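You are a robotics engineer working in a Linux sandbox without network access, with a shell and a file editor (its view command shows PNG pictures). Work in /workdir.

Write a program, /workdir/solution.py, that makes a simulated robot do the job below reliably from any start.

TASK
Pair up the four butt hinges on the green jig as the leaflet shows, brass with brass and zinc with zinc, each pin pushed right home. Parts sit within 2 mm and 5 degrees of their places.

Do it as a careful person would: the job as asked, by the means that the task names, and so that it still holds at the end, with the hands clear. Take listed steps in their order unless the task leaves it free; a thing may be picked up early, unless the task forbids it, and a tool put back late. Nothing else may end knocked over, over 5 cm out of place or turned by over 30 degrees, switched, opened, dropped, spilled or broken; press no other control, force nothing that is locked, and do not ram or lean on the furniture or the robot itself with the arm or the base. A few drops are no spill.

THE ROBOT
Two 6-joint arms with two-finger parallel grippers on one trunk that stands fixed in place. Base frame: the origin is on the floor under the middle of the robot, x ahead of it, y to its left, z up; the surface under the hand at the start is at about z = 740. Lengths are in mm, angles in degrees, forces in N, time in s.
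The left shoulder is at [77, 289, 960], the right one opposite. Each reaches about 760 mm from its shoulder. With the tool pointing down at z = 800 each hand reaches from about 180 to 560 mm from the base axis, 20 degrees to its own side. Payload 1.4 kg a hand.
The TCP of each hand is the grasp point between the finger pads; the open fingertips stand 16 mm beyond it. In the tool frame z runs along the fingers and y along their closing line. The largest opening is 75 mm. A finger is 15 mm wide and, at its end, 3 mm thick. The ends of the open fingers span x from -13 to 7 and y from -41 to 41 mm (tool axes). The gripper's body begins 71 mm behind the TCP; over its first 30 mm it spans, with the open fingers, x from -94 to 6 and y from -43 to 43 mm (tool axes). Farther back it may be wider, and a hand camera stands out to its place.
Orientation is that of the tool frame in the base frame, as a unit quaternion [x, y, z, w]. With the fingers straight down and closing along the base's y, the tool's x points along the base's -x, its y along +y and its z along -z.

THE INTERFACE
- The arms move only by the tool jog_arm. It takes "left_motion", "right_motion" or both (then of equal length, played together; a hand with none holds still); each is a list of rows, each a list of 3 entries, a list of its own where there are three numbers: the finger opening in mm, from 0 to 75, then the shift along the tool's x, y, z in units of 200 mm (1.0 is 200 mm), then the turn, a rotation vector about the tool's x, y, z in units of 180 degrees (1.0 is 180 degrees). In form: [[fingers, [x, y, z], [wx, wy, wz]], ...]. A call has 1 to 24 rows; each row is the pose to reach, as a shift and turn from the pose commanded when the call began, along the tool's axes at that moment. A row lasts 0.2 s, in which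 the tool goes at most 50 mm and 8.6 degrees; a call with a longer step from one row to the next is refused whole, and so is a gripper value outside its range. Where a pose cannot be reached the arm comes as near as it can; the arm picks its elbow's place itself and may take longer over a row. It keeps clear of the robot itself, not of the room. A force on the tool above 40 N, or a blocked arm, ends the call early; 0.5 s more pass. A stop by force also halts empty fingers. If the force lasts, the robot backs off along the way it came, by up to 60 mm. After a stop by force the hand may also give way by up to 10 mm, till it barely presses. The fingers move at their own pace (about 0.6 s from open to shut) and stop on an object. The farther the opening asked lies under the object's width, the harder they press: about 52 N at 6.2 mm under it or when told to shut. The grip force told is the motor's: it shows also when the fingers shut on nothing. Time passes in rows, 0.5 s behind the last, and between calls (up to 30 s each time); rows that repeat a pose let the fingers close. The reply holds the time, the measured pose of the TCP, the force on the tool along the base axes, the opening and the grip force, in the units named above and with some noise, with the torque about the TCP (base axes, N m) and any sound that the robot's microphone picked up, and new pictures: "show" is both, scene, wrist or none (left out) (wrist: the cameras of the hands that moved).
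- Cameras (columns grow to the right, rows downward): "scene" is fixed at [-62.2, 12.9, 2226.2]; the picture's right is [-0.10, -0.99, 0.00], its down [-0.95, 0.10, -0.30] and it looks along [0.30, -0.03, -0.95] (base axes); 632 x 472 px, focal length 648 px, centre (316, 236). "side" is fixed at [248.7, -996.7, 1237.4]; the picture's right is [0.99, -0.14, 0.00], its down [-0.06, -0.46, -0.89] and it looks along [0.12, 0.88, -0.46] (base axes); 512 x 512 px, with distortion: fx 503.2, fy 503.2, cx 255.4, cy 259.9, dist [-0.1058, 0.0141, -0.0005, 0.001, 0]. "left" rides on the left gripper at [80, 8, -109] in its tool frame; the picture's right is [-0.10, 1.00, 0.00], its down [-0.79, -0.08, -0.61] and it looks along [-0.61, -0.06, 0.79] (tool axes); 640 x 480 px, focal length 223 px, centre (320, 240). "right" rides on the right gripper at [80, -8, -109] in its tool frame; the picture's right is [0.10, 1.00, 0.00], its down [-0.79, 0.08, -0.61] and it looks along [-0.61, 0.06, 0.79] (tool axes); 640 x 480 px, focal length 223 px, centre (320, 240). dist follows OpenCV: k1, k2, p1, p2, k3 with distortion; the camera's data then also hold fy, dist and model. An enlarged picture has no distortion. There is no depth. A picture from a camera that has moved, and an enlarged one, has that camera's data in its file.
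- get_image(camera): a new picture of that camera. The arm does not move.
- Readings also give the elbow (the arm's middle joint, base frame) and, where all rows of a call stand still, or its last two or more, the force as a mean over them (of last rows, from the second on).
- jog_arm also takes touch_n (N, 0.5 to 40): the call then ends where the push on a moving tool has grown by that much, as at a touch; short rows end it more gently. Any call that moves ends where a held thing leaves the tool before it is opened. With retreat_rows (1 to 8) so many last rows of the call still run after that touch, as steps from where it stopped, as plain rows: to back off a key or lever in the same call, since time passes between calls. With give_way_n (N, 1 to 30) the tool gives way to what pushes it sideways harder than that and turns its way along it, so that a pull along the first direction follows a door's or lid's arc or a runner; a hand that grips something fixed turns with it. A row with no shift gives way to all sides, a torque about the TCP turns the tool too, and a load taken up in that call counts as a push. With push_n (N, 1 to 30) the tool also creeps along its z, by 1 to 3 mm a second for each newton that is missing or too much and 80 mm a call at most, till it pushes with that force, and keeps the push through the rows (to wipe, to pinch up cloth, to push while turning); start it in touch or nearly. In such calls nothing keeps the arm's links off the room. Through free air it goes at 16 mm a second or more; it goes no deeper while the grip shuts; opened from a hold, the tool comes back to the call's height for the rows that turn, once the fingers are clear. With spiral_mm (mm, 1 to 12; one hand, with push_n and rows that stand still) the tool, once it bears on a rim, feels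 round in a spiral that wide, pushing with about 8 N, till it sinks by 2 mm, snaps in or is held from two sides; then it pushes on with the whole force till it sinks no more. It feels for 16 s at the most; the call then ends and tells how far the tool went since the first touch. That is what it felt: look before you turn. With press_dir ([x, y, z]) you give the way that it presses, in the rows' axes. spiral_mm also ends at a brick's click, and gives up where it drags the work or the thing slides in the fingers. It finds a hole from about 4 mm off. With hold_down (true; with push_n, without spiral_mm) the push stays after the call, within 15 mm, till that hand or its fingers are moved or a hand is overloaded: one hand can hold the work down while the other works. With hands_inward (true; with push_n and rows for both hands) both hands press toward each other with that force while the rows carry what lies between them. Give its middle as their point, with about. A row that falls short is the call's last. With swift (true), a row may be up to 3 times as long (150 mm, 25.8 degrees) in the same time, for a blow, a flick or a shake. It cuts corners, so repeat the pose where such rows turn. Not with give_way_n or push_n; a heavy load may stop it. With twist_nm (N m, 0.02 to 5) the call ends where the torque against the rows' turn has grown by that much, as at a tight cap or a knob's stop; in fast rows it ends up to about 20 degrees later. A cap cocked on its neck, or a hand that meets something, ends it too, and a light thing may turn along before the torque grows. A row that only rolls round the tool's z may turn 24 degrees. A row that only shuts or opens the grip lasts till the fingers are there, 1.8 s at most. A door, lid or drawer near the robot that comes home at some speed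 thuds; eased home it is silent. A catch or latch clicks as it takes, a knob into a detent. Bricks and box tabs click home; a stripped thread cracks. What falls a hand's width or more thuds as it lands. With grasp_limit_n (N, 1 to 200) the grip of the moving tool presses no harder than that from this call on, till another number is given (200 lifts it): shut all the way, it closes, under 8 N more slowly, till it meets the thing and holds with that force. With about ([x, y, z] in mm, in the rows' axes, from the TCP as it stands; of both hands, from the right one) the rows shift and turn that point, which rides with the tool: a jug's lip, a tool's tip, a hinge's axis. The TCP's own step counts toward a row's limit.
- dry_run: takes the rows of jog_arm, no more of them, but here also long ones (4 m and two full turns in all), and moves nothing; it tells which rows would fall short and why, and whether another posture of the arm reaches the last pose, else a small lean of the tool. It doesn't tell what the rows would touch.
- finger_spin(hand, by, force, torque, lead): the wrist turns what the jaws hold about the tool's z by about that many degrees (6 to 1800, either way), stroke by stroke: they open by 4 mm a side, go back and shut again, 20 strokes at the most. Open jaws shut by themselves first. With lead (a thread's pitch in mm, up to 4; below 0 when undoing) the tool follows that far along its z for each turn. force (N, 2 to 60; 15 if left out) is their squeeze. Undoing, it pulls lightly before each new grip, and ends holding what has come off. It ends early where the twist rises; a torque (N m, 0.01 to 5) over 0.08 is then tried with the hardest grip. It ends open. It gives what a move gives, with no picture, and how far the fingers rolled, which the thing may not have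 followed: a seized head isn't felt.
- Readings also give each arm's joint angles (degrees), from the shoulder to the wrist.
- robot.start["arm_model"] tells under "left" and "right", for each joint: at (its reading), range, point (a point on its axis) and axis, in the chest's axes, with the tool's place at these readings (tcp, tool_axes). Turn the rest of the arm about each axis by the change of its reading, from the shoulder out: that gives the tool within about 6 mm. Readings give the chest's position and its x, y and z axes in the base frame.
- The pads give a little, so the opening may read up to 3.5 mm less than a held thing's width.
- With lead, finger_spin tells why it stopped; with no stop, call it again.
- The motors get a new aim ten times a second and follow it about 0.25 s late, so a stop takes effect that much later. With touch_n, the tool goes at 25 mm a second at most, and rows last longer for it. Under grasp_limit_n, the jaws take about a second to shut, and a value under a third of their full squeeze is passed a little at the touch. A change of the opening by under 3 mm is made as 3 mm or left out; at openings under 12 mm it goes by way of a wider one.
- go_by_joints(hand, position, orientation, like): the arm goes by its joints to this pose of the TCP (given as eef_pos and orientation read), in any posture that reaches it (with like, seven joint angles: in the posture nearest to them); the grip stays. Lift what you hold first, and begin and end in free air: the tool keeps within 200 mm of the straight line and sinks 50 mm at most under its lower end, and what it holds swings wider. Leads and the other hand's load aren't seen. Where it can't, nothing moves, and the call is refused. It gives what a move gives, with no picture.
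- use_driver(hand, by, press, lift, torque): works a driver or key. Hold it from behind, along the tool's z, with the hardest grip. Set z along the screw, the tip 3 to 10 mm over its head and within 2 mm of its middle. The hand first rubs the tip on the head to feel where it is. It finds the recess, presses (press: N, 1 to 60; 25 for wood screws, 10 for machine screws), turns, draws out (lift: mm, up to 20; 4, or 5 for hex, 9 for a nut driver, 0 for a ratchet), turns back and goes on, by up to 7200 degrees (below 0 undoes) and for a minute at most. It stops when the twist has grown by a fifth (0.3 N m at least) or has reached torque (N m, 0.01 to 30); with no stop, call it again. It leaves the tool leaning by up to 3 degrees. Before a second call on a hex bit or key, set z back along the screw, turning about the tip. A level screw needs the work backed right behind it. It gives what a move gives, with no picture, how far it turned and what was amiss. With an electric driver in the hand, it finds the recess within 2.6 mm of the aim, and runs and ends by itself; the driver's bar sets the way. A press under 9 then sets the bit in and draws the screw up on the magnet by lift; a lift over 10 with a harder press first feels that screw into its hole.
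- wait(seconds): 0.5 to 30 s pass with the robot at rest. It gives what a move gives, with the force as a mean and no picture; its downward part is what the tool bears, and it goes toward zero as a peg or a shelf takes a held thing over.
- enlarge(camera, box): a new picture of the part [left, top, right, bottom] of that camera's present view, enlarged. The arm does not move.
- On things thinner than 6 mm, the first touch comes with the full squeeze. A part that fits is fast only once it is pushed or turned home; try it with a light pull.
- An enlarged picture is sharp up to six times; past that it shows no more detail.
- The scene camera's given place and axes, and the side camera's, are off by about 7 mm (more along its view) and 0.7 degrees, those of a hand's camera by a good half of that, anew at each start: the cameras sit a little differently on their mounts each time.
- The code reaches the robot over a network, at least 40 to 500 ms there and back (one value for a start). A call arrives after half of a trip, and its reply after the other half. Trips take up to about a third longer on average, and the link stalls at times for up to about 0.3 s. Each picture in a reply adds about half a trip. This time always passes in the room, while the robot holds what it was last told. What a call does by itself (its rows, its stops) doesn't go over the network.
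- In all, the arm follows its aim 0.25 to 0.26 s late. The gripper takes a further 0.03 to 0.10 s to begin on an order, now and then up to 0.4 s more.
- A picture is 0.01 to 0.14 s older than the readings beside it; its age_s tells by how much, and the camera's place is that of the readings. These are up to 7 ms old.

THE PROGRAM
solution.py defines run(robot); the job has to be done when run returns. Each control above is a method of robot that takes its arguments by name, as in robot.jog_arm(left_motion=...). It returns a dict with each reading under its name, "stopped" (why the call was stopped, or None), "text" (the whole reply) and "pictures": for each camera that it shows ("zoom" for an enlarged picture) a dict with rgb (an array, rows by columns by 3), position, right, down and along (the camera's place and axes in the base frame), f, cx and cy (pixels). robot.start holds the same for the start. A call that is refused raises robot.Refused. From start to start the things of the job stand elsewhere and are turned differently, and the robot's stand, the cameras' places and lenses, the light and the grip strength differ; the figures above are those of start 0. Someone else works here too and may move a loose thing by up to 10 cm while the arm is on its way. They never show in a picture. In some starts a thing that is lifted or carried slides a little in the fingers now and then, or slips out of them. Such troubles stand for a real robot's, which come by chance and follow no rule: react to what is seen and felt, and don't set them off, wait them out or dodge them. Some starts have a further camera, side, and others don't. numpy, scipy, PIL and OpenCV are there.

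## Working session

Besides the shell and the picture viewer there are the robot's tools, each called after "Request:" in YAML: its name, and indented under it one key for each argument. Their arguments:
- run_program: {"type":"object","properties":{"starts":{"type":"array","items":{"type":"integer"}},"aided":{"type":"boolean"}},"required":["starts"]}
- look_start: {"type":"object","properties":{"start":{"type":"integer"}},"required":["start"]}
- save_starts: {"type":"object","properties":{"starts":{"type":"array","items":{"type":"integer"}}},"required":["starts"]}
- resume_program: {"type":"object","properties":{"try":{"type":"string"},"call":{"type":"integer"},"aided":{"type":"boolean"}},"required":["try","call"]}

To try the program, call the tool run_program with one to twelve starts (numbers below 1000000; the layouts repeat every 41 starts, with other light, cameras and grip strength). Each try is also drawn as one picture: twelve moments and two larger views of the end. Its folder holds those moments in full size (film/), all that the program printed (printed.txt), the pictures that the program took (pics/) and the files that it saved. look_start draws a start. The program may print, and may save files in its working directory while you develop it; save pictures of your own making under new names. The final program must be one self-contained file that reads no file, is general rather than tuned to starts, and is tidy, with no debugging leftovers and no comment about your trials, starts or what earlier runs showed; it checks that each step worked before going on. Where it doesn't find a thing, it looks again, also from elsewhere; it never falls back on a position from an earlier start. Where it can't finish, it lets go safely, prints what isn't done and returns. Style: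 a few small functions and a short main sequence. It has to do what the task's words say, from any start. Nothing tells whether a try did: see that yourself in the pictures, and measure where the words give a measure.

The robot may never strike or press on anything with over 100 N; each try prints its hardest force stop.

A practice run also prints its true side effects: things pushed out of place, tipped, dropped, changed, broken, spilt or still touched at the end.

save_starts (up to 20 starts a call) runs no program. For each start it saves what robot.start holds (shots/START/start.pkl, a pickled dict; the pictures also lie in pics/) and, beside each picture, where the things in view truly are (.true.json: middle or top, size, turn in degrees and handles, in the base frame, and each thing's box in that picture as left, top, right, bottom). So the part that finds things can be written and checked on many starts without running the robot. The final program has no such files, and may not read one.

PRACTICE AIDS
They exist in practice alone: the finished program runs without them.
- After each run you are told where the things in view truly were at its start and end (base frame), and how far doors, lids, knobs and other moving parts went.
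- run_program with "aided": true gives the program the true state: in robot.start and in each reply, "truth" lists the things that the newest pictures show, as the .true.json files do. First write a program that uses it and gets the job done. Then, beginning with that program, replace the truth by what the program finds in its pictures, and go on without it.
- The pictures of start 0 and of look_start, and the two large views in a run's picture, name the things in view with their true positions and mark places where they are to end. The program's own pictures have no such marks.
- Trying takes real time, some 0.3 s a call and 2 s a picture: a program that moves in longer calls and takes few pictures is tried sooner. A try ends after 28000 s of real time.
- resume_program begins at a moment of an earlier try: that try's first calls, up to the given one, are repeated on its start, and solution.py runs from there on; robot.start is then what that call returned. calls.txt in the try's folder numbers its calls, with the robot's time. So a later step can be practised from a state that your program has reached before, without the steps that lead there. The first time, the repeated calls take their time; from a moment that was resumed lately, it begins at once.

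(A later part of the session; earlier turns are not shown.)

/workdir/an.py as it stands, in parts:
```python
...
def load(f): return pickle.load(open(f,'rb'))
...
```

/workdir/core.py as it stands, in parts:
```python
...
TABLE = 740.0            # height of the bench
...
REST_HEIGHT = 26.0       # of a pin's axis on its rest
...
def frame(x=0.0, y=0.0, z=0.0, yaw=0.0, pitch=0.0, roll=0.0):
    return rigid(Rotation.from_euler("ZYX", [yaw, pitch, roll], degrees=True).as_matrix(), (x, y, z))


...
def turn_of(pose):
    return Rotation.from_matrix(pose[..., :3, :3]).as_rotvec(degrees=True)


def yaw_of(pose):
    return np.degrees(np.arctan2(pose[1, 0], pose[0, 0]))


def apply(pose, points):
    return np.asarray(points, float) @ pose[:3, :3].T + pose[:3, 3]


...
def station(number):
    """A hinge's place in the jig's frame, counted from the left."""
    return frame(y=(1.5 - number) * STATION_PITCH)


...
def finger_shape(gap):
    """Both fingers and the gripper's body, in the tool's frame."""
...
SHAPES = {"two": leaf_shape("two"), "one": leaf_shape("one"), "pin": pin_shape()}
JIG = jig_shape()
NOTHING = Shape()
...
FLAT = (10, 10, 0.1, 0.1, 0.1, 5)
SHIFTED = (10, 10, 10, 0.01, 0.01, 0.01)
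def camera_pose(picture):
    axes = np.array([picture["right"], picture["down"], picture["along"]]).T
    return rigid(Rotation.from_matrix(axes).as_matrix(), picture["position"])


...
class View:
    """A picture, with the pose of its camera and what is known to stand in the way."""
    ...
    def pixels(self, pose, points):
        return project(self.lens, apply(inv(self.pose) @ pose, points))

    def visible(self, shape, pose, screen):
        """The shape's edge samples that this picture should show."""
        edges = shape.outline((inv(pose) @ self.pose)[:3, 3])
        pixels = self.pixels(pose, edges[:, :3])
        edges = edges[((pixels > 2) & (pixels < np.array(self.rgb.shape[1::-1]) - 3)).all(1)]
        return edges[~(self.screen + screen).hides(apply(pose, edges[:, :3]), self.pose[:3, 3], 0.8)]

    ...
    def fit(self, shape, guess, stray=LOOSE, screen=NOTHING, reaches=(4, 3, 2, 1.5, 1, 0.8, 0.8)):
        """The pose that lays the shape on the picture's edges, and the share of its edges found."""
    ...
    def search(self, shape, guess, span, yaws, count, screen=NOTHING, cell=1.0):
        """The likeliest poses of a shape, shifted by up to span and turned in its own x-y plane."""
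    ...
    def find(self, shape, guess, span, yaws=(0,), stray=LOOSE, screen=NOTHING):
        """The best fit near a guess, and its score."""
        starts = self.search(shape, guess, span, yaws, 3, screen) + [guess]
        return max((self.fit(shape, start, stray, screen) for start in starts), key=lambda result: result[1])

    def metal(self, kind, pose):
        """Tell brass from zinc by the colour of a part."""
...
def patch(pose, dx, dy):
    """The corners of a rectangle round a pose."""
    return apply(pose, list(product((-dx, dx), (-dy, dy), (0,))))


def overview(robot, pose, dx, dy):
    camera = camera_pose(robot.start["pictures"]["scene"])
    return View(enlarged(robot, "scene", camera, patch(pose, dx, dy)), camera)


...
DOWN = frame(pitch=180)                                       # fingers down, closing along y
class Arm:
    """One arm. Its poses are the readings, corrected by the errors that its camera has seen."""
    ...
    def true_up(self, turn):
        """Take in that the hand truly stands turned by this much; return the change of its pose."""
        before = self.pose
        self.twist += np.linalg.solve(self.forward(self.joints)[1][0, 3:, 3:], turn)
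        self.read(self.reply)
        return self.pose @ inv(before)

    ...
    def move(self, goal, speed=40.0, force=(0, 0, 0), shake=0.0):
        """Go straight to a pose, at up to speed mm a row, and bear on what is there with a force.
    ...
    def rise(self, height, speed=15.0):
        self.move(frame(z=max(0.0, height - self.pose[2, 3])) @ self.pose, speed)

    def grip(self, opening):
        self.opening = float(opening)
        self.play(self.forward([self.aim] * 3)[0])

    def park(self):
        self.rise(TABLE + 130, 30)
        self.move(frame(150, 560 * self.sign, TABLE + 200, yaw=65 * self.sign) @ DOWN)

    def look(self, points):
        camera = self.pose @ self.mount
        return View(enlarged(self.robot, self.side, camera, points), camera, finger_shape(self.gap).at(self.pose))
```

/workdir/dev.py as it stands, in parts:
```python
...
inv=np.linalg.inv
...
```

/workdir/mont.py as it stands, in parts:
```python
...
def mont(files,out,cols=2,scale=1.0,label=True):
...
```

```bash
cd /workdir; ls runs/008_start0 runs/008_start0/pics; cat > t1.py <<'E'
import pickle,numpy as np,cv2
from mont import mont
d=pickle.load(open('runs/008_start2/survey.pkl','rb'))
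for n in('jig','left','right'):
    print(n,d[n]['rgb'].shape,d[n]['f'])
    cv2.imwrite(f'/tmp/{n}.png',d[n]['rgb'][...,::-1])
E
python3 t1.py; python3 mont.py m.png 2 1 /tmp/jig.png /tmp/left.png /tmp/right.png; cat mont.py
```

```text
runs/008_start0:
calls.txt
film
film.png
pics
printed.txt
solution.py
survey.pkl

runs/008_start0/pics:
000_left.json
000_left.png
000_right.json
000_right.png
000_scene.json
000_scene.png
000_side.json
000_side.png
006_zoom.json
006_zoom.png
008_zoom.json
008_zoom.png
009_zoom.json
009_zoom.png
jig (472, 632, 3) 1005.7
left (472, 632, 3) 772.6
right (472, 632, 3) 798.1
import sys,cv2,numpy as np
def mont(files,out,cols=2,scale=1.0,label=True):
    ims=[cv2.imread(f) if isinstance(f,str) else f for f in files]
    h=max(i.shape[0] for i in ims); w=max(i.shape[1] for i in ims)
    rows=(len(ims)+cols-1)//cols
    M=np.zeros((rows*h,cols*w,3),np.uint8)
    for k,i in enumerate(ims):
        r,c=divmod(k,cols); M[r*h:r*h+i.shape[0],c*w:c*w+i.shape[1]]=i
        if label and isinstance(files[k],str): cv2.putText(M,files[k][-34:],(c*w+4,r*h+14),0,0.45,(0,255,255),1)
    if scale!=1: M=cv2.resize(M,None,fx=scale,fy=scale,interpolation=cv2.INTER_AREA if scale<1 else cv2.INTER_CUBIC)
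    cv2.imwrite(out,M)
if __name__=='__main__':
    mont(sys.argv[4:],sys.argv[1],int(sys.argv[2]),float(sys.argv[3]))
```

View /workdir/m.png

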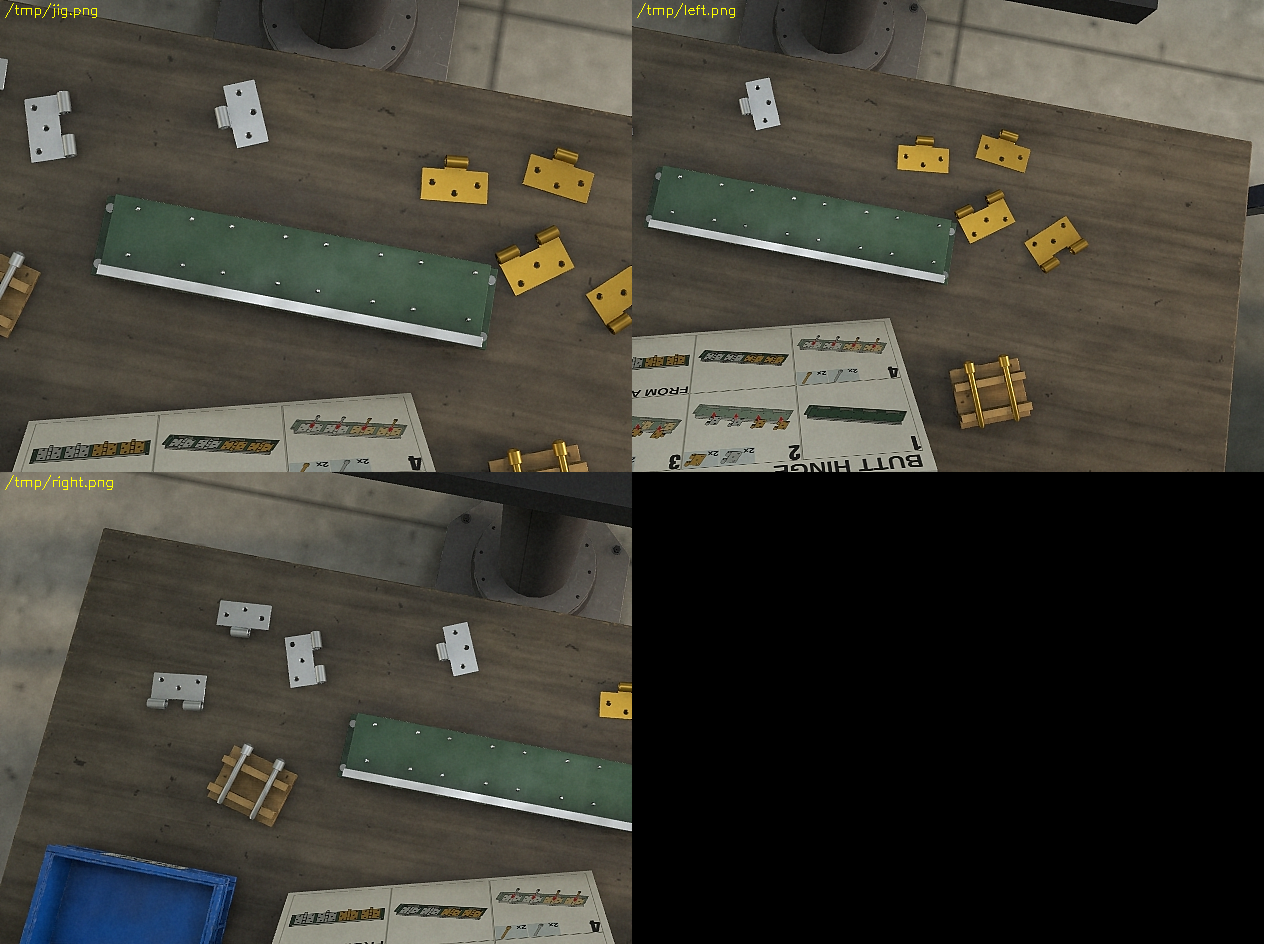

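```bash
cd /workdir; python3 -c "
import json;print(json.dumps(json.load(open('shots/2/pics/000_scene.true.json')))[:900])"; cat > t2.py <<'E'
import pickle,json,sys,time,numpy as np,cv2
from core import *
def truth(s):
    out=[]
    for line_ in open(f'runs/008_start{s}/printed.txt'): pass
    return json.load(open(f'shots/{s}/pics/000_scene.true.json'))
def draw(v,shape,pose,im,col,screen=NOTHING):
    e=v.visible(shape,pose,screen)
    for p in v.pixels(pose,e[:,:3]): im[int(round(p[1])),int(round(p[0]))]=col
for s in map(int,sys.argv[1:]):
    d=pickle.load(open(f'runs/008_start{s}/survey.pkl','rb'))
    cam=camera_pose(d['start']['pictures']['scene'])
    t=time.time()
    v=View(d['jig'],cam)
    c=v.search(JIG,frame(490,0,770),120,np.arange(-4,4.1,1),3,cell=2.0)
    r=[v.fit(JIG,g,FLAT) for g in c]
    print(s,'jig',[(np.round(p[:2,3]).tolist(),round(yaw_of(p),1),round(sc,2)) for p,sc in r],round(time.time()-t,1))
    for n,y in(('left',290),('right',-290)):
        v=View(d[n],cam)
        for kind in('two','one','pin'):
            t=time.time()
            z=TABLE+(REST_HEIGHT if kind=='pin' else 0)
            c=v.search(SHAPES[kind],frame(480,y,z),320,np.arange(0,360,6),8,cell=2.0)
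            t1=time.time()
            r=sorted([v.fit(SHAPES[kind],g,FLAT) for g in c],key=lambda r:-r[1])
            o=[]
            for p,sc in r[:6]:
                v.metal(kind,p); o.append(f'({p[0,3]:.0f},{p[1,3]:.0f},{yaw_of(p):.0f}|{sc:.2f},{v.tint:.2f})')
            print(' ',n,kind,' '.join(o),round(t1-t,1),round(time.time()-t1,1))
E
python3 t2.py 0 2
```

```text
{"time_s": 0.0, "things": [{"name": "brass two-knuckle leaf", "centre": [479.0, 265.0, 747.0], "size": [53.0, 76.0, 14.0], "yaw": -144.0, "tilt": 0, "foot_top_z": [740.0, 754.0], "box": [426, 261, 467, 297]}, {"name": "brass one-knuckle leaf", "centre": [404.0, 161.0, 747.0], "size": [53.0, 76.0, 14.0], "yaw": 6.0, "tilt": 0, "foot_top_z": [740.0, 754.0], "box": [388, 225, 422, 250]}, {"name": "brass hinge pin", "centre": [712.0, 328.0, 766.0], "size": [14.0, 14.0, 91.0], "yaw": -69.0, "tilt": 90, "foot_top_z": [759.0, 773.0], "box": [455, 370, 469, 415]}, {"name": "brass two-knuckle leaf", "centre": [500.0, 373.0, 747.0], "size": [53.0, 76.0, 14.0], "yaw": 43.0, "tilt": 0, "foot_top_z": [740.0, 754.0], "box": [472, 279, 515, 317]}, {"name": "brass one-knuckle leaf", "centre": [373.0, 280.0, 747.0], "size": [53.0, 76.0, 14.0], "yaw": -7.0, "tilt": 0, "foot_top_z": [740.0, 754.0], "box": 
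0 jig [([442.0, -49.0], np.float64(-0.2), 0.68), ([442.0, -57.0], np.float64(-0.2), 0.47), ([442.0, -39.0], np.float64(-0.2), 0.44)] 0.2
  left two (320,81,13|0.70,0.52) (496,377,19|0.69,0.54) (368,219,171|0.50,0.51) (518,263,82|0.38,0.35) (507,290,87|0.37,0.29) (546,287,84|0.35,0.38) 1.0 0.1
  left one (343,223,-9|0.82,0.52) (403,457,-77|0.79,0.53) (295,76,-167|0.49,0.51) (520,385,-162|0.49,0.51) (307,141,13|0.48,0.52) (345,87,-168|0.47,0.52) 0.9 0.1
  left pin (660,-30,87|0.59,0.03) (585,602,90|0.58,0.04) (620,606,88|0.46,0.08) (495,149,-90|0.39,-0.00) (630,604,91|0.37,0.04) (496,164,-90|0.35,-0.01) 0.5 0.1
  right two (298,-230,-10|0.76,-0.02) (353,-404,-71|0.73,-0.02) (231,-345,-28|0.48,-0.02) (326,-535,-134|0.42,-0.01) (608,-386,98|0.38,0.31) (343,-516,-134|0.36,-0.00) 0.9 0.1
  right one (253,-357,151|0.76,-0.02) (343,-516,46|0.75,-0.00) (273,-225,170|0.56,-0.03) (323,-234,170|0.48,-0.02) (353,-404,109|0.45,-0.02) (411,-384,-71|0.45,-0.02) 0.9 0.1
  right pin (542,-400,8|0.61,0.00) (536,-350,8|0.58,-0.00) (677,-389,-90|0.52,-0.56) (664,-380,2|0.50,-0.73) (680,-400,-94|0.48,-0.54) (497,-251,90|0.48,-0.00) 0.4 0.1
2 jig [([535.0, -19.0], np.float64(0.3), 0.7), ([535.0, -19.0], np.float64(0.3), 0.7), ([534.0, -11.0], np.float64(0.3), 0.46)] 0.1
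  left two (462,234,-54|0.73,0.53) (513,367,133|0.72,0.54) (413,255,83|0.45,0.54) (348,237,-98|0.44,0.52) (386,113,-83|0.43,0.51) (748,316,115|0.37,0.37) 0.9 0.1
  left one (383,139,97|0.79,0.53) (352,262,83|0.77,0.53) (447,254,127|0.55,0.51) (468,326,133|0.54,0.54) (530,349,-47|0.53,0.52) (462,234,126|0.44,0.53) 0.9 0.1
  left pin (767,279,-159|0.53,0.66) (298,162,-180|0.52,0.09) (285,161,180|0.52,0.09) (750,282,-149|0.41,0.46) (579,184,-90|0.37,-0.01) (287,172,-170|0.35,0.09) 0.4 0.1
  right two (426,-312,-160|0.72,-0.01) (533,-499,98|0.63,0.00) (407,-125,23|0.50,-0.02) (360,-146,24|0.46,-0.02) (408,-407,94|0.45,-0.01) (384,-135,24|0.39,-0.02) 0.9 0.1
  right one (383,-135,-156|0.82,-0.02) (410,-433,-85|0.71,-0.01) (401,-321,20|0.52,-0.01) (530,-473,-82|0.50,0.00) (450,-303,20|0.50,-0.01) (537,-525,-82|0.50,0.00) 0.9 0.1
  right pin (599,-328,-14|0.55,0.01) (759,-359,-88|0.55,-0.53) (587,-377,-14|0.54,0.02) (644,-392,164|0.49,0.02) (656,-343,164|0.48,0.02) (581,-235,90|0.45,-0.01) 0.5 0.1
```

```bash
cd /workdir; cat > t1.py <<'E'
import pickle,numpy as np,cv2
from mont import mont
ims=[]
for s in range(12):
    d=pickle.load(open(f'runs/008_start{s}/survey.pkl','rb'))
    ims.append(d['left' if s%2 else 'right']['rgb'][...,::-1].copy())
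mont(ims,'m.png',3,0.8)
E
python3 t1.py
```

```text
(no output)
```

View /workdir/m.png

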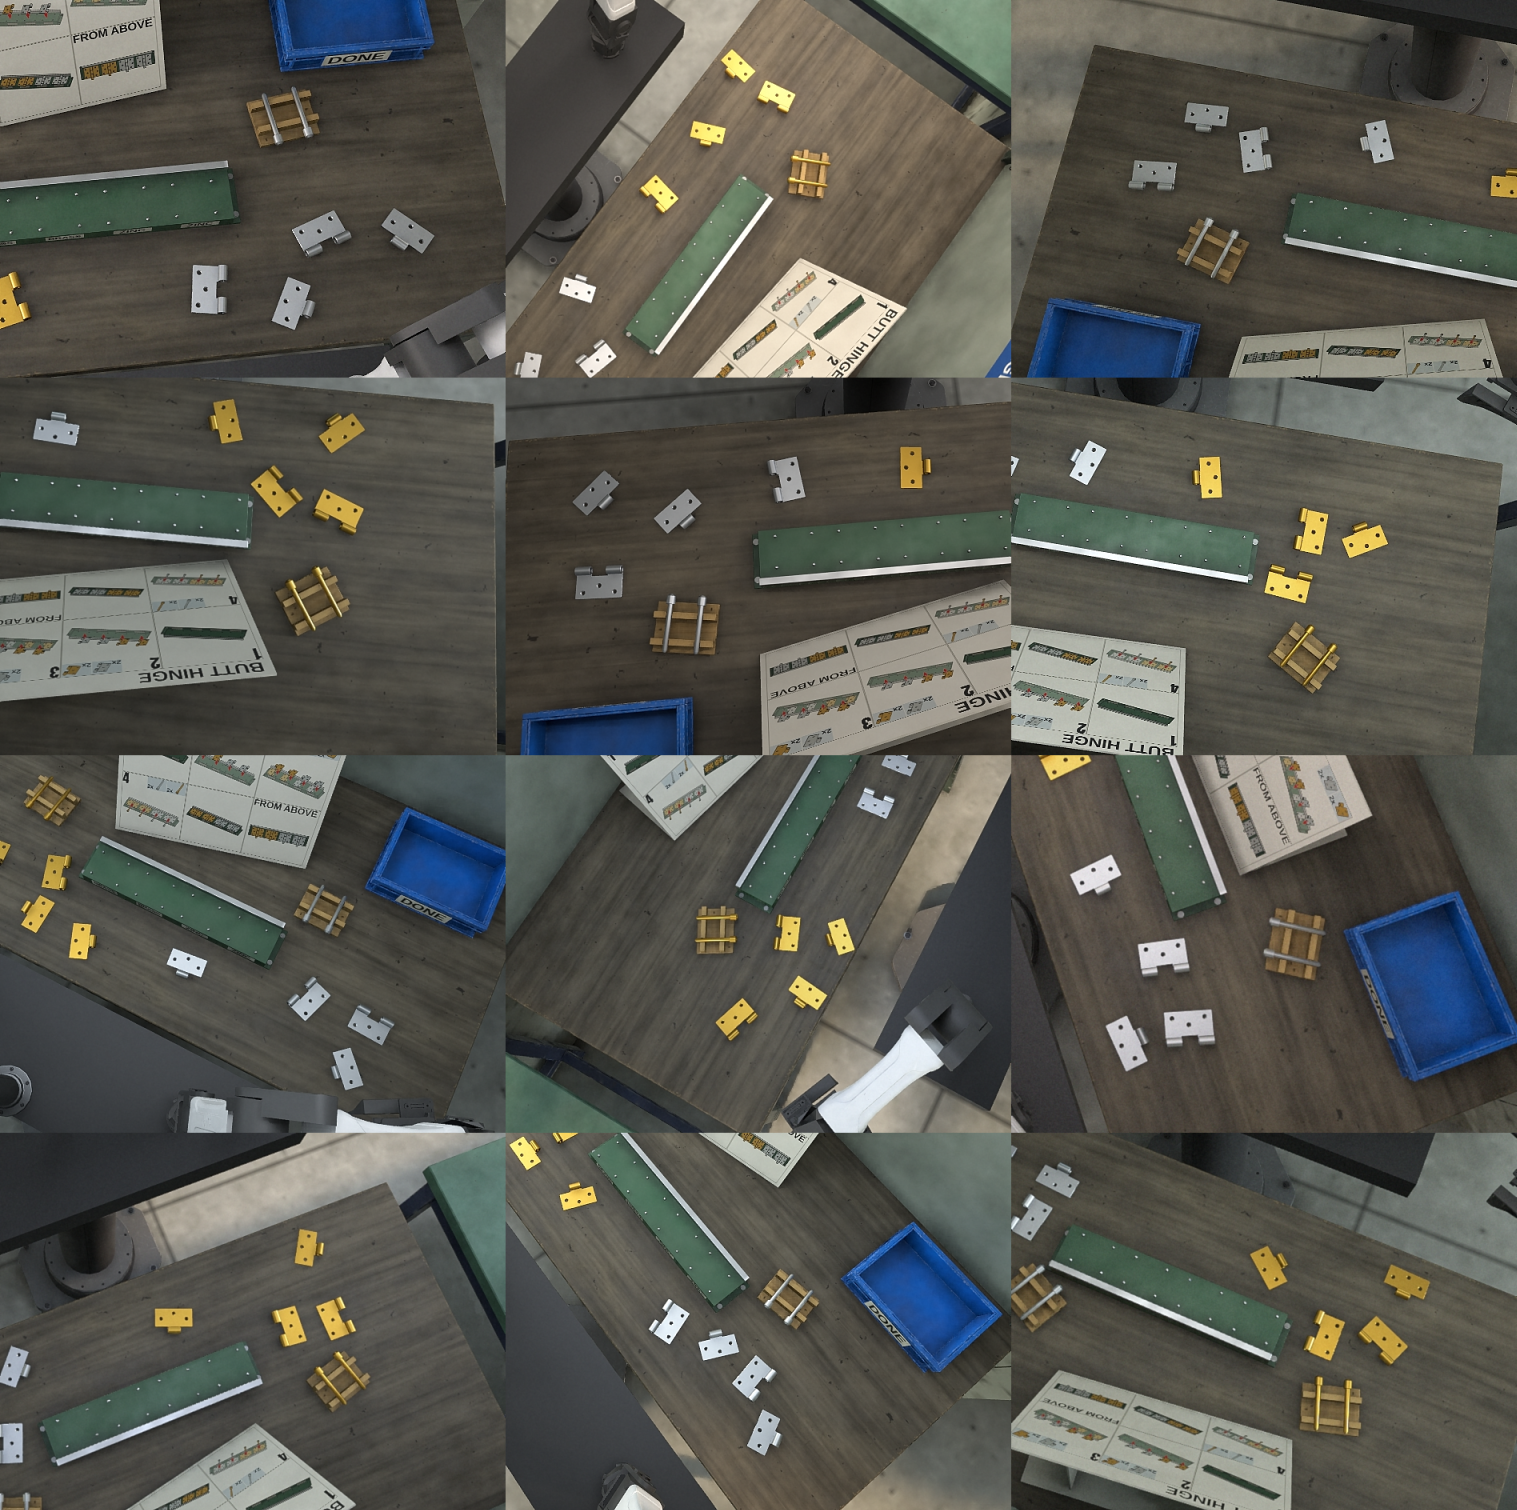

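```bash
cd /workdir
cat > dbg.py <<'E'
import sys,pickle,json,numpy as np,cv2
import core
from core import *
np.set_printoptions(precision=1,suppress=True,linewidth=200)
def P(p): 
    e=Rotation.from_matrix(p[:3,:3]).as_euler('ZYX',degrees=True)
    return '(%.1f %.1f %.1f|y%.1f p%.1f r%.1f)'%(*p[:3,3],*e)
def draw(v,items,scale=1):
    im=v.rgb[...,::-1].copy()
    if scale!=1: im=cv2.resize(im,None,fx=scale,fy=scale,interpolation=cv2.INTER_CUBIC)
    cols=[(0,0,255),(255,0,255),(255,255,0),(0,255,0),(0,255,255)]
    for k,(shape,pose,screen) in enumerate(items):
        e=v.visible(shape,pose,screen)
        for p in v.pixels(pose,e[:,:3]): cv2.circle(im,tuple(int(round(c)) for c in (p+.5)*scale-.5),1,cols[k%5],-1)
    return im
def truth(s,name):
    return [t for t in json.load(open(f'/workdir/shots/{s%41}/pics/000_scene.true.json'))['things'] if name in t['name']]
E
cat > solution.py <<'E'
import sys,pickle; sys.path.insert(0,'/workdir')
from dbg import *
def run(robot):
    sys.stdout=open('out.txt','w',buffering=1)
    A=[Arm(robot,s) for s in('left','right')]
    for a in A: a.park()
    v=overview(robot,frame(490,0,770),150,340)
    jig,sc=max((v.fit(JIG,g,FLAT) for g in v.search(JIG,frame(490,0,770),120,np.arange(-4,4.1,1),3,cell=2.0)),key=lambda r:r[1])
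    print('jig',P(jig),sc); views=[]
    for a,st,rest in zip(A,(0,3),((507,275,-3),(567,-370,8))):
        a.opening=30
        g=jig@station(st)@frame(0,0,60,pitch=-15)@DOWN
        a.move(frame(z=60)@g); a.move(g,shake=1)
        print('at',P(a.pose),'goal',P(g),a.gap)
        fs=finger_shape(a.gap)
        v=a.look(apply(a.pose,list(product((-30,10),(-35,35),(-25,20))))); v.screen=NOTHING
        f,sc=v.fit(fs,a.pose,SHIFTED); print('fingers',P(inv(a.pose)@f),sc)
        cv2.imwrite(a.side+'_f.png',draw(v,[(fs,f,NOTHING)]))
        a.mount=inv(f)@a.pose@a.mount
        j=jig
        for k in range(2):
            v=a.look(patch(j@station(st+a.sign*.5),60,110))
            j,sc=v.find(JIG,j,30,np.arange(-6,7,2)); print('jig',P(j),sc)
            cv2.imwrite(a.side+f'_j{k}.png',draw(v,[(JIG,j,NOTHING)]))
            j=a.true_up(-np.radians(turn_of(j)))@j; print(' trued',P(j),np.degrees(a.twist))
            a.move(j@station(st)@frame(0,0,40,pitch=-15)@DOWN,shake=1)
        a.rise(860)
        r=frame(rest[0],rest[1],766,rest[2])
        a.grip(60)
        for k,(dx,dy,dz,yaw) in enumerate(((-30,0,50,0),(-10,0,45,50*a.sign),(0,0,45,-50*a.sign))):
            a.move(r@frame(dx,dy,dz,yaw,pitch=-15)@DOWN,shake=1)
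            v=a.look(patch(r,60,70)); views.append((a.side,v,r)); cv2.imwrite(a.side+f'_r{k}.png',v.rgb[...,::-1])
        a.park()
        v=overview(robot,r,60,60); views.append(('scene',v,r)); cv2.imwrite(a.side+f'_r3.png',v.rgb[...,::-1])
    pickle.dump(views,open('views.pkl','wb'))
E
```

```text
(no output)
```

Request:
run_program:
  starts: [0]

```text
start 0: the program ran to its end; ended at 97 s after 43 calls; force stops 0; side effects: none; picture: runs/009_start0/film.png
truly, at the start (base frame, mm): brass two-knuckle leaf middle [309.0, 99.0, 747.0], turned -77.0 degrees; brass one-knuckle leaf middle [333.0, 202.0, 747.0], turned -99.0 degrees; brass hinge pin middle [502.0, 300.0, 766.0], turned -93.0 degrees; brass two-knuckle leaf middle [482.0, 393.0, 747.0], turned -71.0 degrees; brass one-knuckle leaf middle [376.0, 450.0, 747.0], turned -166.0 degrees; brass hinge pin middle [500.0, 250.0, 766.0], turned -93.0 degrees; zinc two-knuckle leaf middle [295.0, -211.0, 747.0], turned -99.0 degrees; zinc one-knuckle leaf middle [257.0, -340.0, 747.0], turned 61.0 degrees; zinc hinge pin middle [559.0, -346.0, 766.0], turned -82.0 degrees; zinc two-knuckle leaf middle [366.0, -398.0, 747.0], turned -161.0 degrees; zinc one-knuckle leaf middle [352.0, -530.0, 747.0], turned -44.0 degrees; zinc hinge pin middle [565.0, -395.0, 766.0], turned -82.0 degrees; brass pin rest middle [507.0, 275.0, 753.0], turned -93.0 degrees; butt hinge leaflet middle [704.0, 34.0, 873.0], turned -82.0 degrees; zinc pin rest middle [567.0, -370.0, 753.0], turned -82.0 degrees
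truly, at the end (base frame, mm): brass two-knuckle leaf middle [309.0, 99.0, 747.0], turned -77.0 degrees; brass one-knuckle leaf middle [333.0, 202.0, 747.0], turned -99.0 degrees; brass hinge pin middle [502.0, 300.0, 766.0], turned -93.0 degrees; brass two-knuckle leaf middle [482.0, 393.0, 747.0], turned -71.0 degrees; brass one-knuckle leaf middle [376.0, 450.0, 747.0], turned -166.0 degrees; brass hinge pin middle [500.0, 250.0, 766.0], turned -93.0 degrees; zinc two-knuckle leaf middle [295.0, -211.0, 747.0], turned -99.0 degrees; zinc one-knuckle leaf middle [257.0, -340.0, 747.0], turned 61.0 degrees; zinc hinge pin middle [559.0, -346.0, 766.0], turned -82.0 degrees; zinc two-knuckle leaf middle [366.0, -398.0, 747.0], turned -161.0 degrees; zinc one-knuckle leaf middle [352.0, -530.0, 747.0], turned -44.0 degrees; zinc hinge pin middle [565.0, -395.0, 766.0], turned -82.0 degrees
```

```bash
cd /workdir/runs/009_start0; cat out.txt; python3 ../../mont.py ../../m.png 3 0.8 left_f.png left_j0.png left_j1.png left_r0.png left_r1.png left_r3.png right_r0.png right_r2.png right_r3.png
```

```text
jig (441.7 -49.0 770.0|y-0.2 p0.0 r-0.0) 0.7063032912290826
at (441.5 110.4 829.7|y179.8 p14.9 r180.0) goal (442.2 110.6 830.0|y179.8 p15.0 r-180.0) 29.4
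fingers (-2.5 0.5 2.3|y0.0 p-0.0 r-0.0) 0.6063789872285085
jig (434.3 -51.8 769.0|y-0.0 p-0.6 r0.4) 0.4751264876901439
 trued (433.8 -52.2 770.1|y0.0 p0.0 r0.0) [ 0.4 -0.6  0.2]
jig (433.3 -53.1 769.4|y-0.0 p-0.0 r0.1) 0.5039587407387244
 trued (433.4 -53.1 769.6|y0.0 p0.0 r0.0) [ 0.4 -0.6  0.2]
at (440.3 -208.3 827.4|y179.7 p14.6 r-179.8) goal (441.3 -208.6 830.0|y179.8 p15.0 r-180.0) 30.2
fingers (-3.4 2.6 1.3|y-0.0 p-0.0 r0.0) 0.7187776114531529
jig (434.4 -50.0 770.0|y0.2 p1.2 r1.0) 0.7898639432741213
 trued (436.1 -51.0 767.0|y0.0 p0.0 r-0.0) [-1.   1.3 -0.2]
jig (435.5 -50.3 766.9|y0.2 p0.1 r0.1) 0.7768563731621692
 trued (435.9 -50.3 766.8|y-0.0 p-0.0 r0.0) [-1.   1.4 -0.1]
```

View /workdir/m.png

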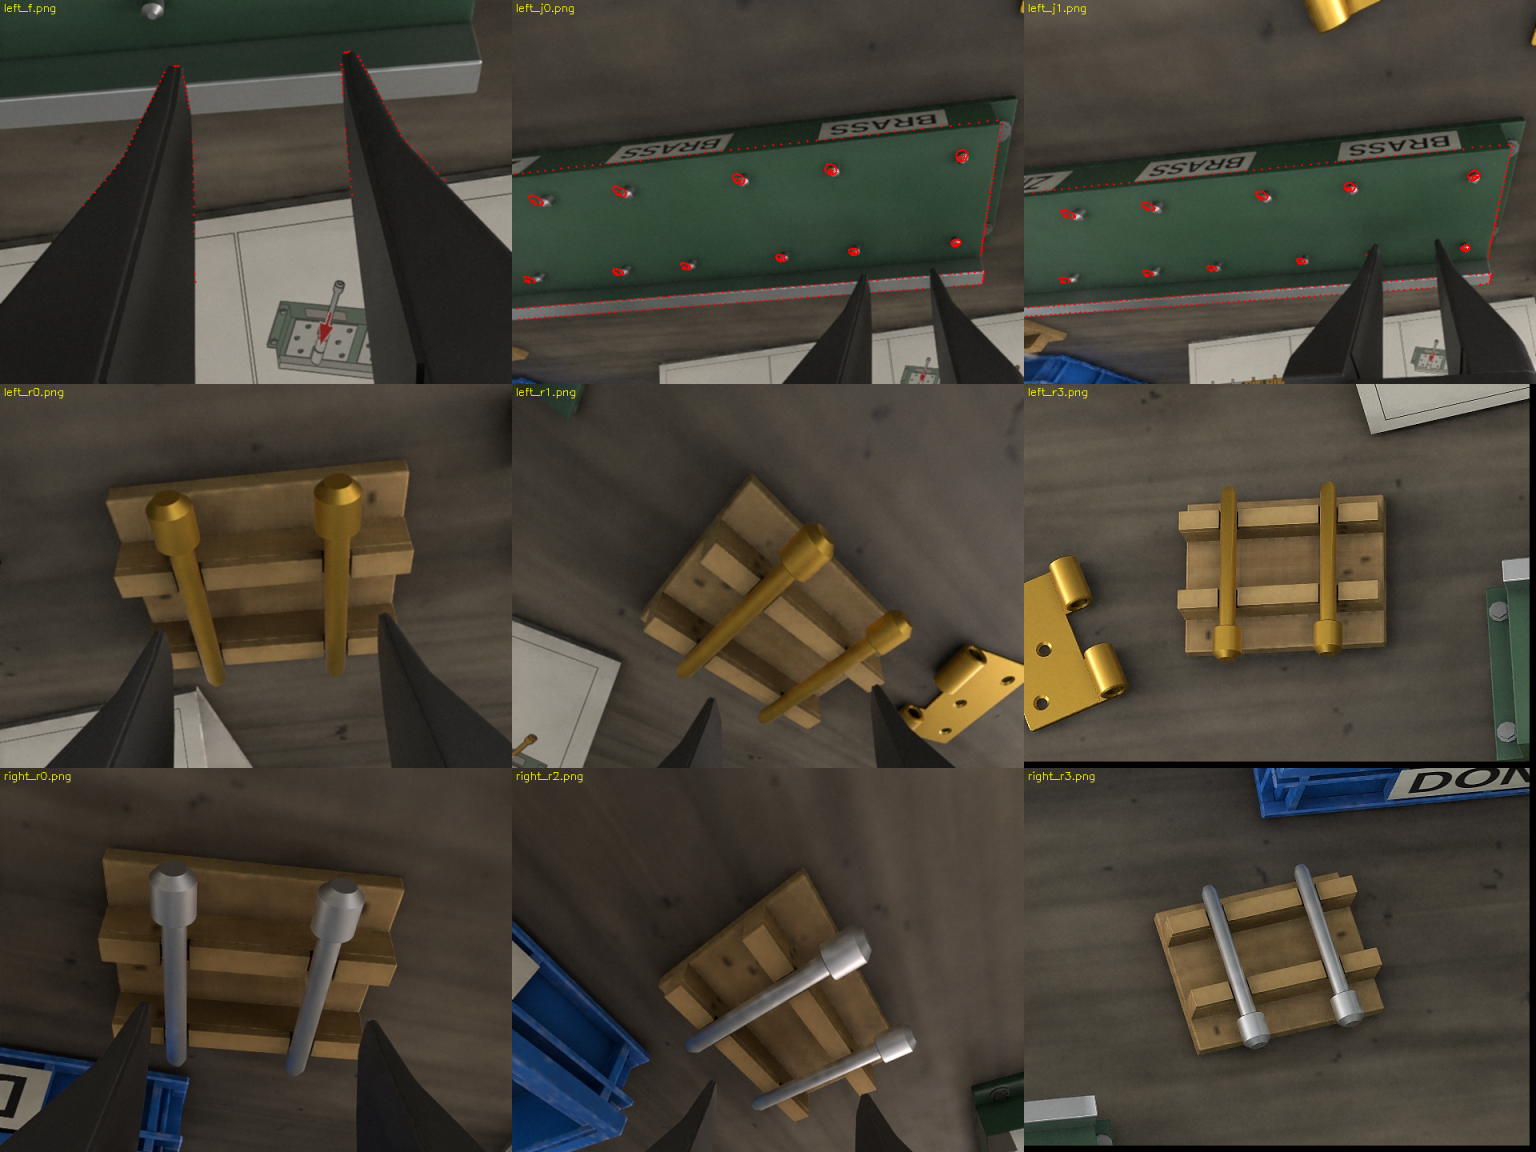

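```bash
cd /workdir; cat > t3.py <<'E'
from dbg import *
from mont import mont
views=pickle.load(open('runs/009_start0/views.pkl','rb'))
PP=SHAPES['pin'].at(frame(-35.2,25,26))+SHAPES['pin'].at(frame(-35.2,-25,26))
ims=[]
for side,v,r in views:
    g=r@frame(z=-26); best=None
    for dz in(-6,0,6):
        res=v.find(PP,g@frame(z=dz) if side!='scene' else g,20,np.arange(-6,7,3),LOOSE if side!='scene' else FLAT)
        if best is None or res[1]>best[1]: best=res
    p=best[0]; print(side,P(p),best[1])
    for z in (26,6):
        S=4; H=v.lens@(inv(v.pose)@p)[:3]@np.array([[0,-1/S,60],[-1/S,0,60],[0,0,z],[0,0,1]])
        im=cv2.warpPerspective(v.rgb[...,::-1],H,(120*S,120*S),flags=cv2.INTER_LINEAR|cv2.WARP_INVERSE_MAP)
        im=cv2.convertScaleAbs(im,alpha=1.5)
        for k in range(0,121,10):
            for j in range(0,121,10): cv2.circle(im,(k*S,j*S),1,(255,255,0) if k!=60 and j!=60 else (0,0,255),-1)
        ims.append(im)
mont([ims[i] for i in(0,8,14,1,9,15)],'m.png',3,1)
E
python3 t3.py
```

```text
left (507.6 274.5 737.6|y-2.7 p0.5 r-0.2) 0.7434120231623852
left (506.7 275.2 738.1|y-2.8 p0.7 r-0.4) 0.6335914269836409
left (507.8 274.4 738.5|y-2.3 p-0.1 r-0.2) 0.6106714352501638
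scene (514.0 276.4 740.0|y-2.8 p-0.0 r0.0) 0.6992263715288161
right (568.8 -370.3 738.3|y8.0 p-0.1 r-0.2) 0.7776170685975414
right (568.1 -372.2 739.2|y8.1 p-0.1 r0.0) 0.7891074770406258
right (568.7 -369.0 739.3|y7.9 p-0.5 r0.2) 0.7063293075871134
scene (573.2 -370.5 740.0|y7.8 p-0.0 r-0.0) 0.7007225396444087
```

View /workdir/m.png

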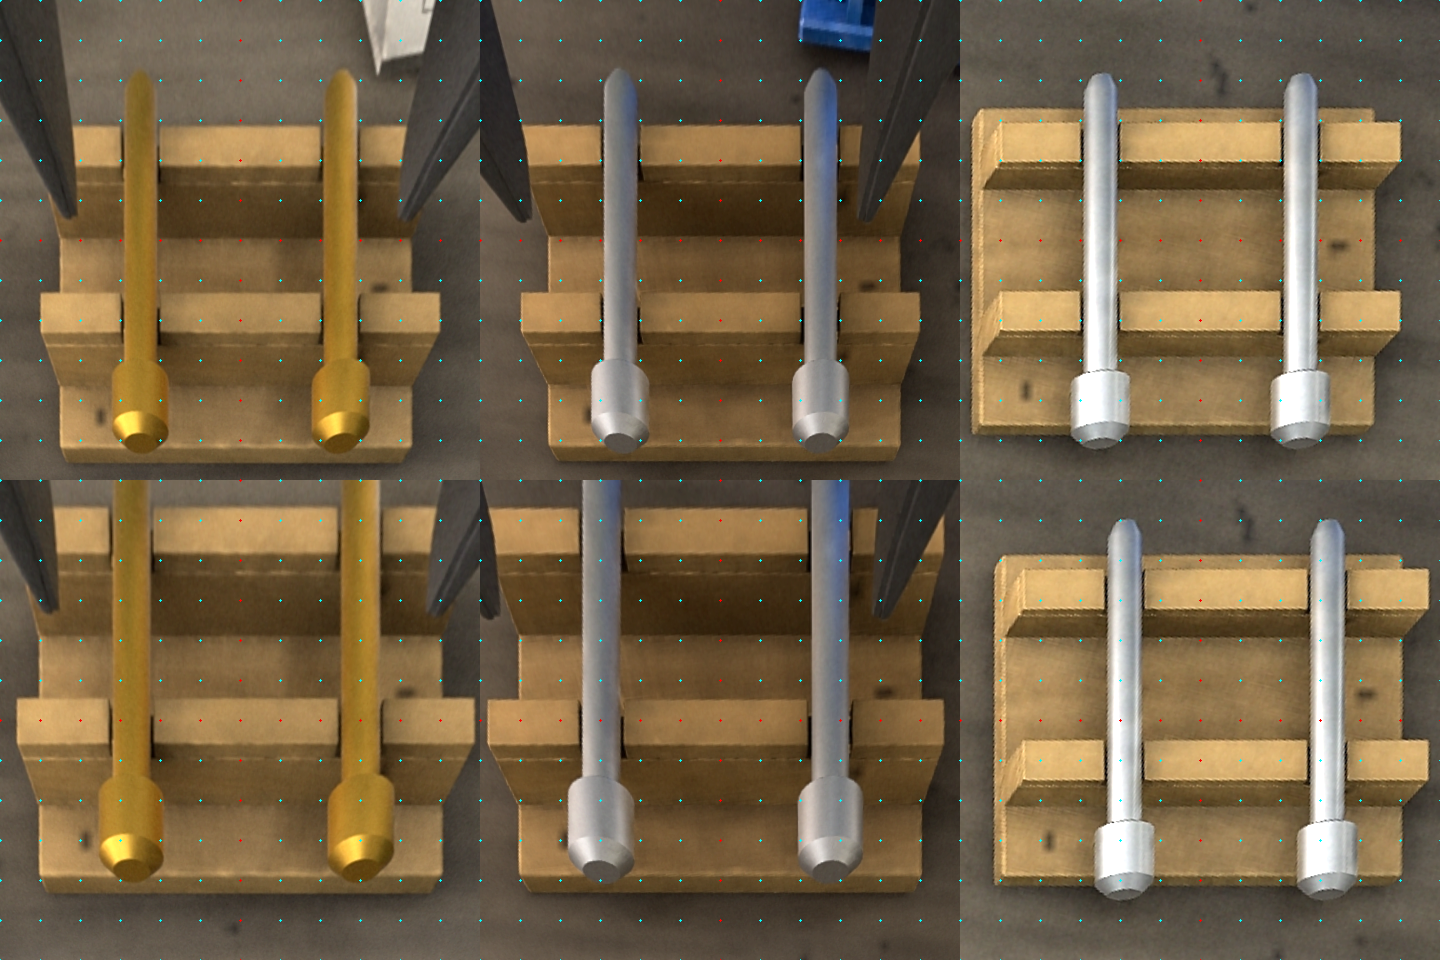

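```bash
cd /workdir; cat an.py | head -30; ls runs/009_start0/pics; cat > t3.py <<'E'
from dbg import *
from mont import mont
import glob
def loadpic(f):
    d=json.load(open(f[:-4]+'.json')); d['rgb']=cv2.imread(f)[...,::-1].copy(); return d
fs=sorted(glob.glob('runs/009_start0/pics/*zoom.png'))
print(json.load(open(fs[2][:-4]+'.json')))
ims=[]
for i in (3,10):
    d=loadpic(fs[i]); v=View(d,camera_pose(d))
    r=[v.find(JIG,frame(436,-50,z),10,np.arange(-2,3,1)) for z in(762,765,768,771,774,777)]
    print([(P(p),round(s,2)) for p,s in r]); p=max(r,key=lambda r:r[1])[0]
    S=3.4; H=v.lens@(inv(v.pose)@p)[:3]@np.array([[0,0,-38],[-1/S,0,230],[0,-1/S,20],[0,0,1]])
    im=cv2.warpPerspective(v.rgb[...,::-1],H,(int(460*S),int(60*S)),flags=cv2.INTER_LINEAR|cv2.WARP_INVERSE_MAP)
    im=cv2.convertScaleAbs(im,alpha=1.8)
    for k in range(0,461,10):
        for j in range(0,61,10): cv2.circle(im,(int(k*S),int(j*S)),1,(255,255,0) if (k-230)%50 and j!=20 else (0,0,255),-1)
    ims.append(im)
mont(ims,'m.png',1,1)
E
python3 t3.py
```

```text
from dev import *
def load(f): return pickle.load(open(f,'rb'))
def rect(p,c,yaw,z,w,h,s=8,grid=10):
    u,v=np.meshgrid((np.arange(w*s)+.5)/s-w/2,h/2-(np.arange(h*s)+.5)/s)
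    X=np.stack([u,v,0*u],-1)@Rz(yaw).T+[c[0],c[1],z]
    q=(proj(p,X)-.5).astype(np.float32)
    im=cv2.cvtColor(cv2.remap(p['rgb'],q[...,0],q[...,1],cv2.INTER_CUBIC),cv2.COLOR_RGB2BGR)
    if grid:
        for x in range(-(w//2//grid)*grid,w//2+1,grid):
            for y in range(-(h//2//grid)*grid,h//2+1,grid):
                cv2.circle(im,(int((x+w/2)*s),int((h/2-y)*s)),1,(0,0,255) if x and y else (255,255,0),-1)
    return im
def ray(p,uv,z):
    uv=np.array(uv,float)
    d=np.array(p['along'])+((uv[...,:1]-p['cx'])*np.array(p['right'])+(uv[...,1:]-p['cy'])*np.array(p['down']))/p['f']
    return p['position']+d*((z-p['position'][2])/d[...,2:])
000_left.json
000_left.png
000_right.json
000_right.png
000_scene.json
000_scene.png
000_side.json
000_side.png
006_zoom.json
006_zoom.png
011_zoom.json
011_zoom.png
012_zoom.json
012_zoom.png
014_zoom.json
014_zoom.png
021_zoom.json
021_zoom.png
024_zoom.json
024_zoom.png
028_zoom.json
028_zoom.png
032_zoom.json
032_zoom.png
036_zoom.json
036_zoom.png
037_zoom.json
037_zoom.png
039_zoom.json
039_zoom.png
046_zoom.json
046_zoom.png
049_zoom.json
049_zoom.png
053_zoom.json
053_zoom.png
057_zoom.json
057_zoom.png
{'position': [335.9, 118.2, 913.6], 'right': [0.0974, 0.995, 0.0247], 'down': [0.6035, -0.0788, 0.7935], 'along': [0.7915, -0.0624, -0.608], 'f': 391.7, 'cx': 480.0, 'cy': 382.4, 'age_s': 0.039}
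[('(439.5 -51.0 765.3|y0.0 p0.1 r0.5)', 0.65), ('(439.4 -51.0 765.3|y-0.0 p0.1 r0.4)', 0.65), ('(438.7 -49.6 766.2|y0.2 p0.6 r0.8)', 0.54), ('(436.4 -49.9 768.9|y-0.2 p2.0 r0.2)', 0.45), ('(421.4 -56.7 778.2|y-0.0 p0.6 r0.4)', 0.43), ('(432.1 -55.6 777.8|y-0.1 p-0.7 r0.4)', 0.41)]
[('(437.7 -46.8 763.2|y0.4 p0.8 r-0.4)', 0.36), ('(437.4 -46.7 769.6|y0.3 p1.3 r1.2)', 0.75), ('(437.4 -46.7 769.7|y0.3 p1.3 r1.2)', 0.75), ('(437.4 -46.7 769.7|y0.3 p1.3 r1.2)', 0.75), ('(436.3 -49.0 771.3|y-0.1 p1.7 r0.5)', 0.53), ('(421.3 -42.8 782.4|y0.2 p1.9 r1.1)', 0.47)]
```

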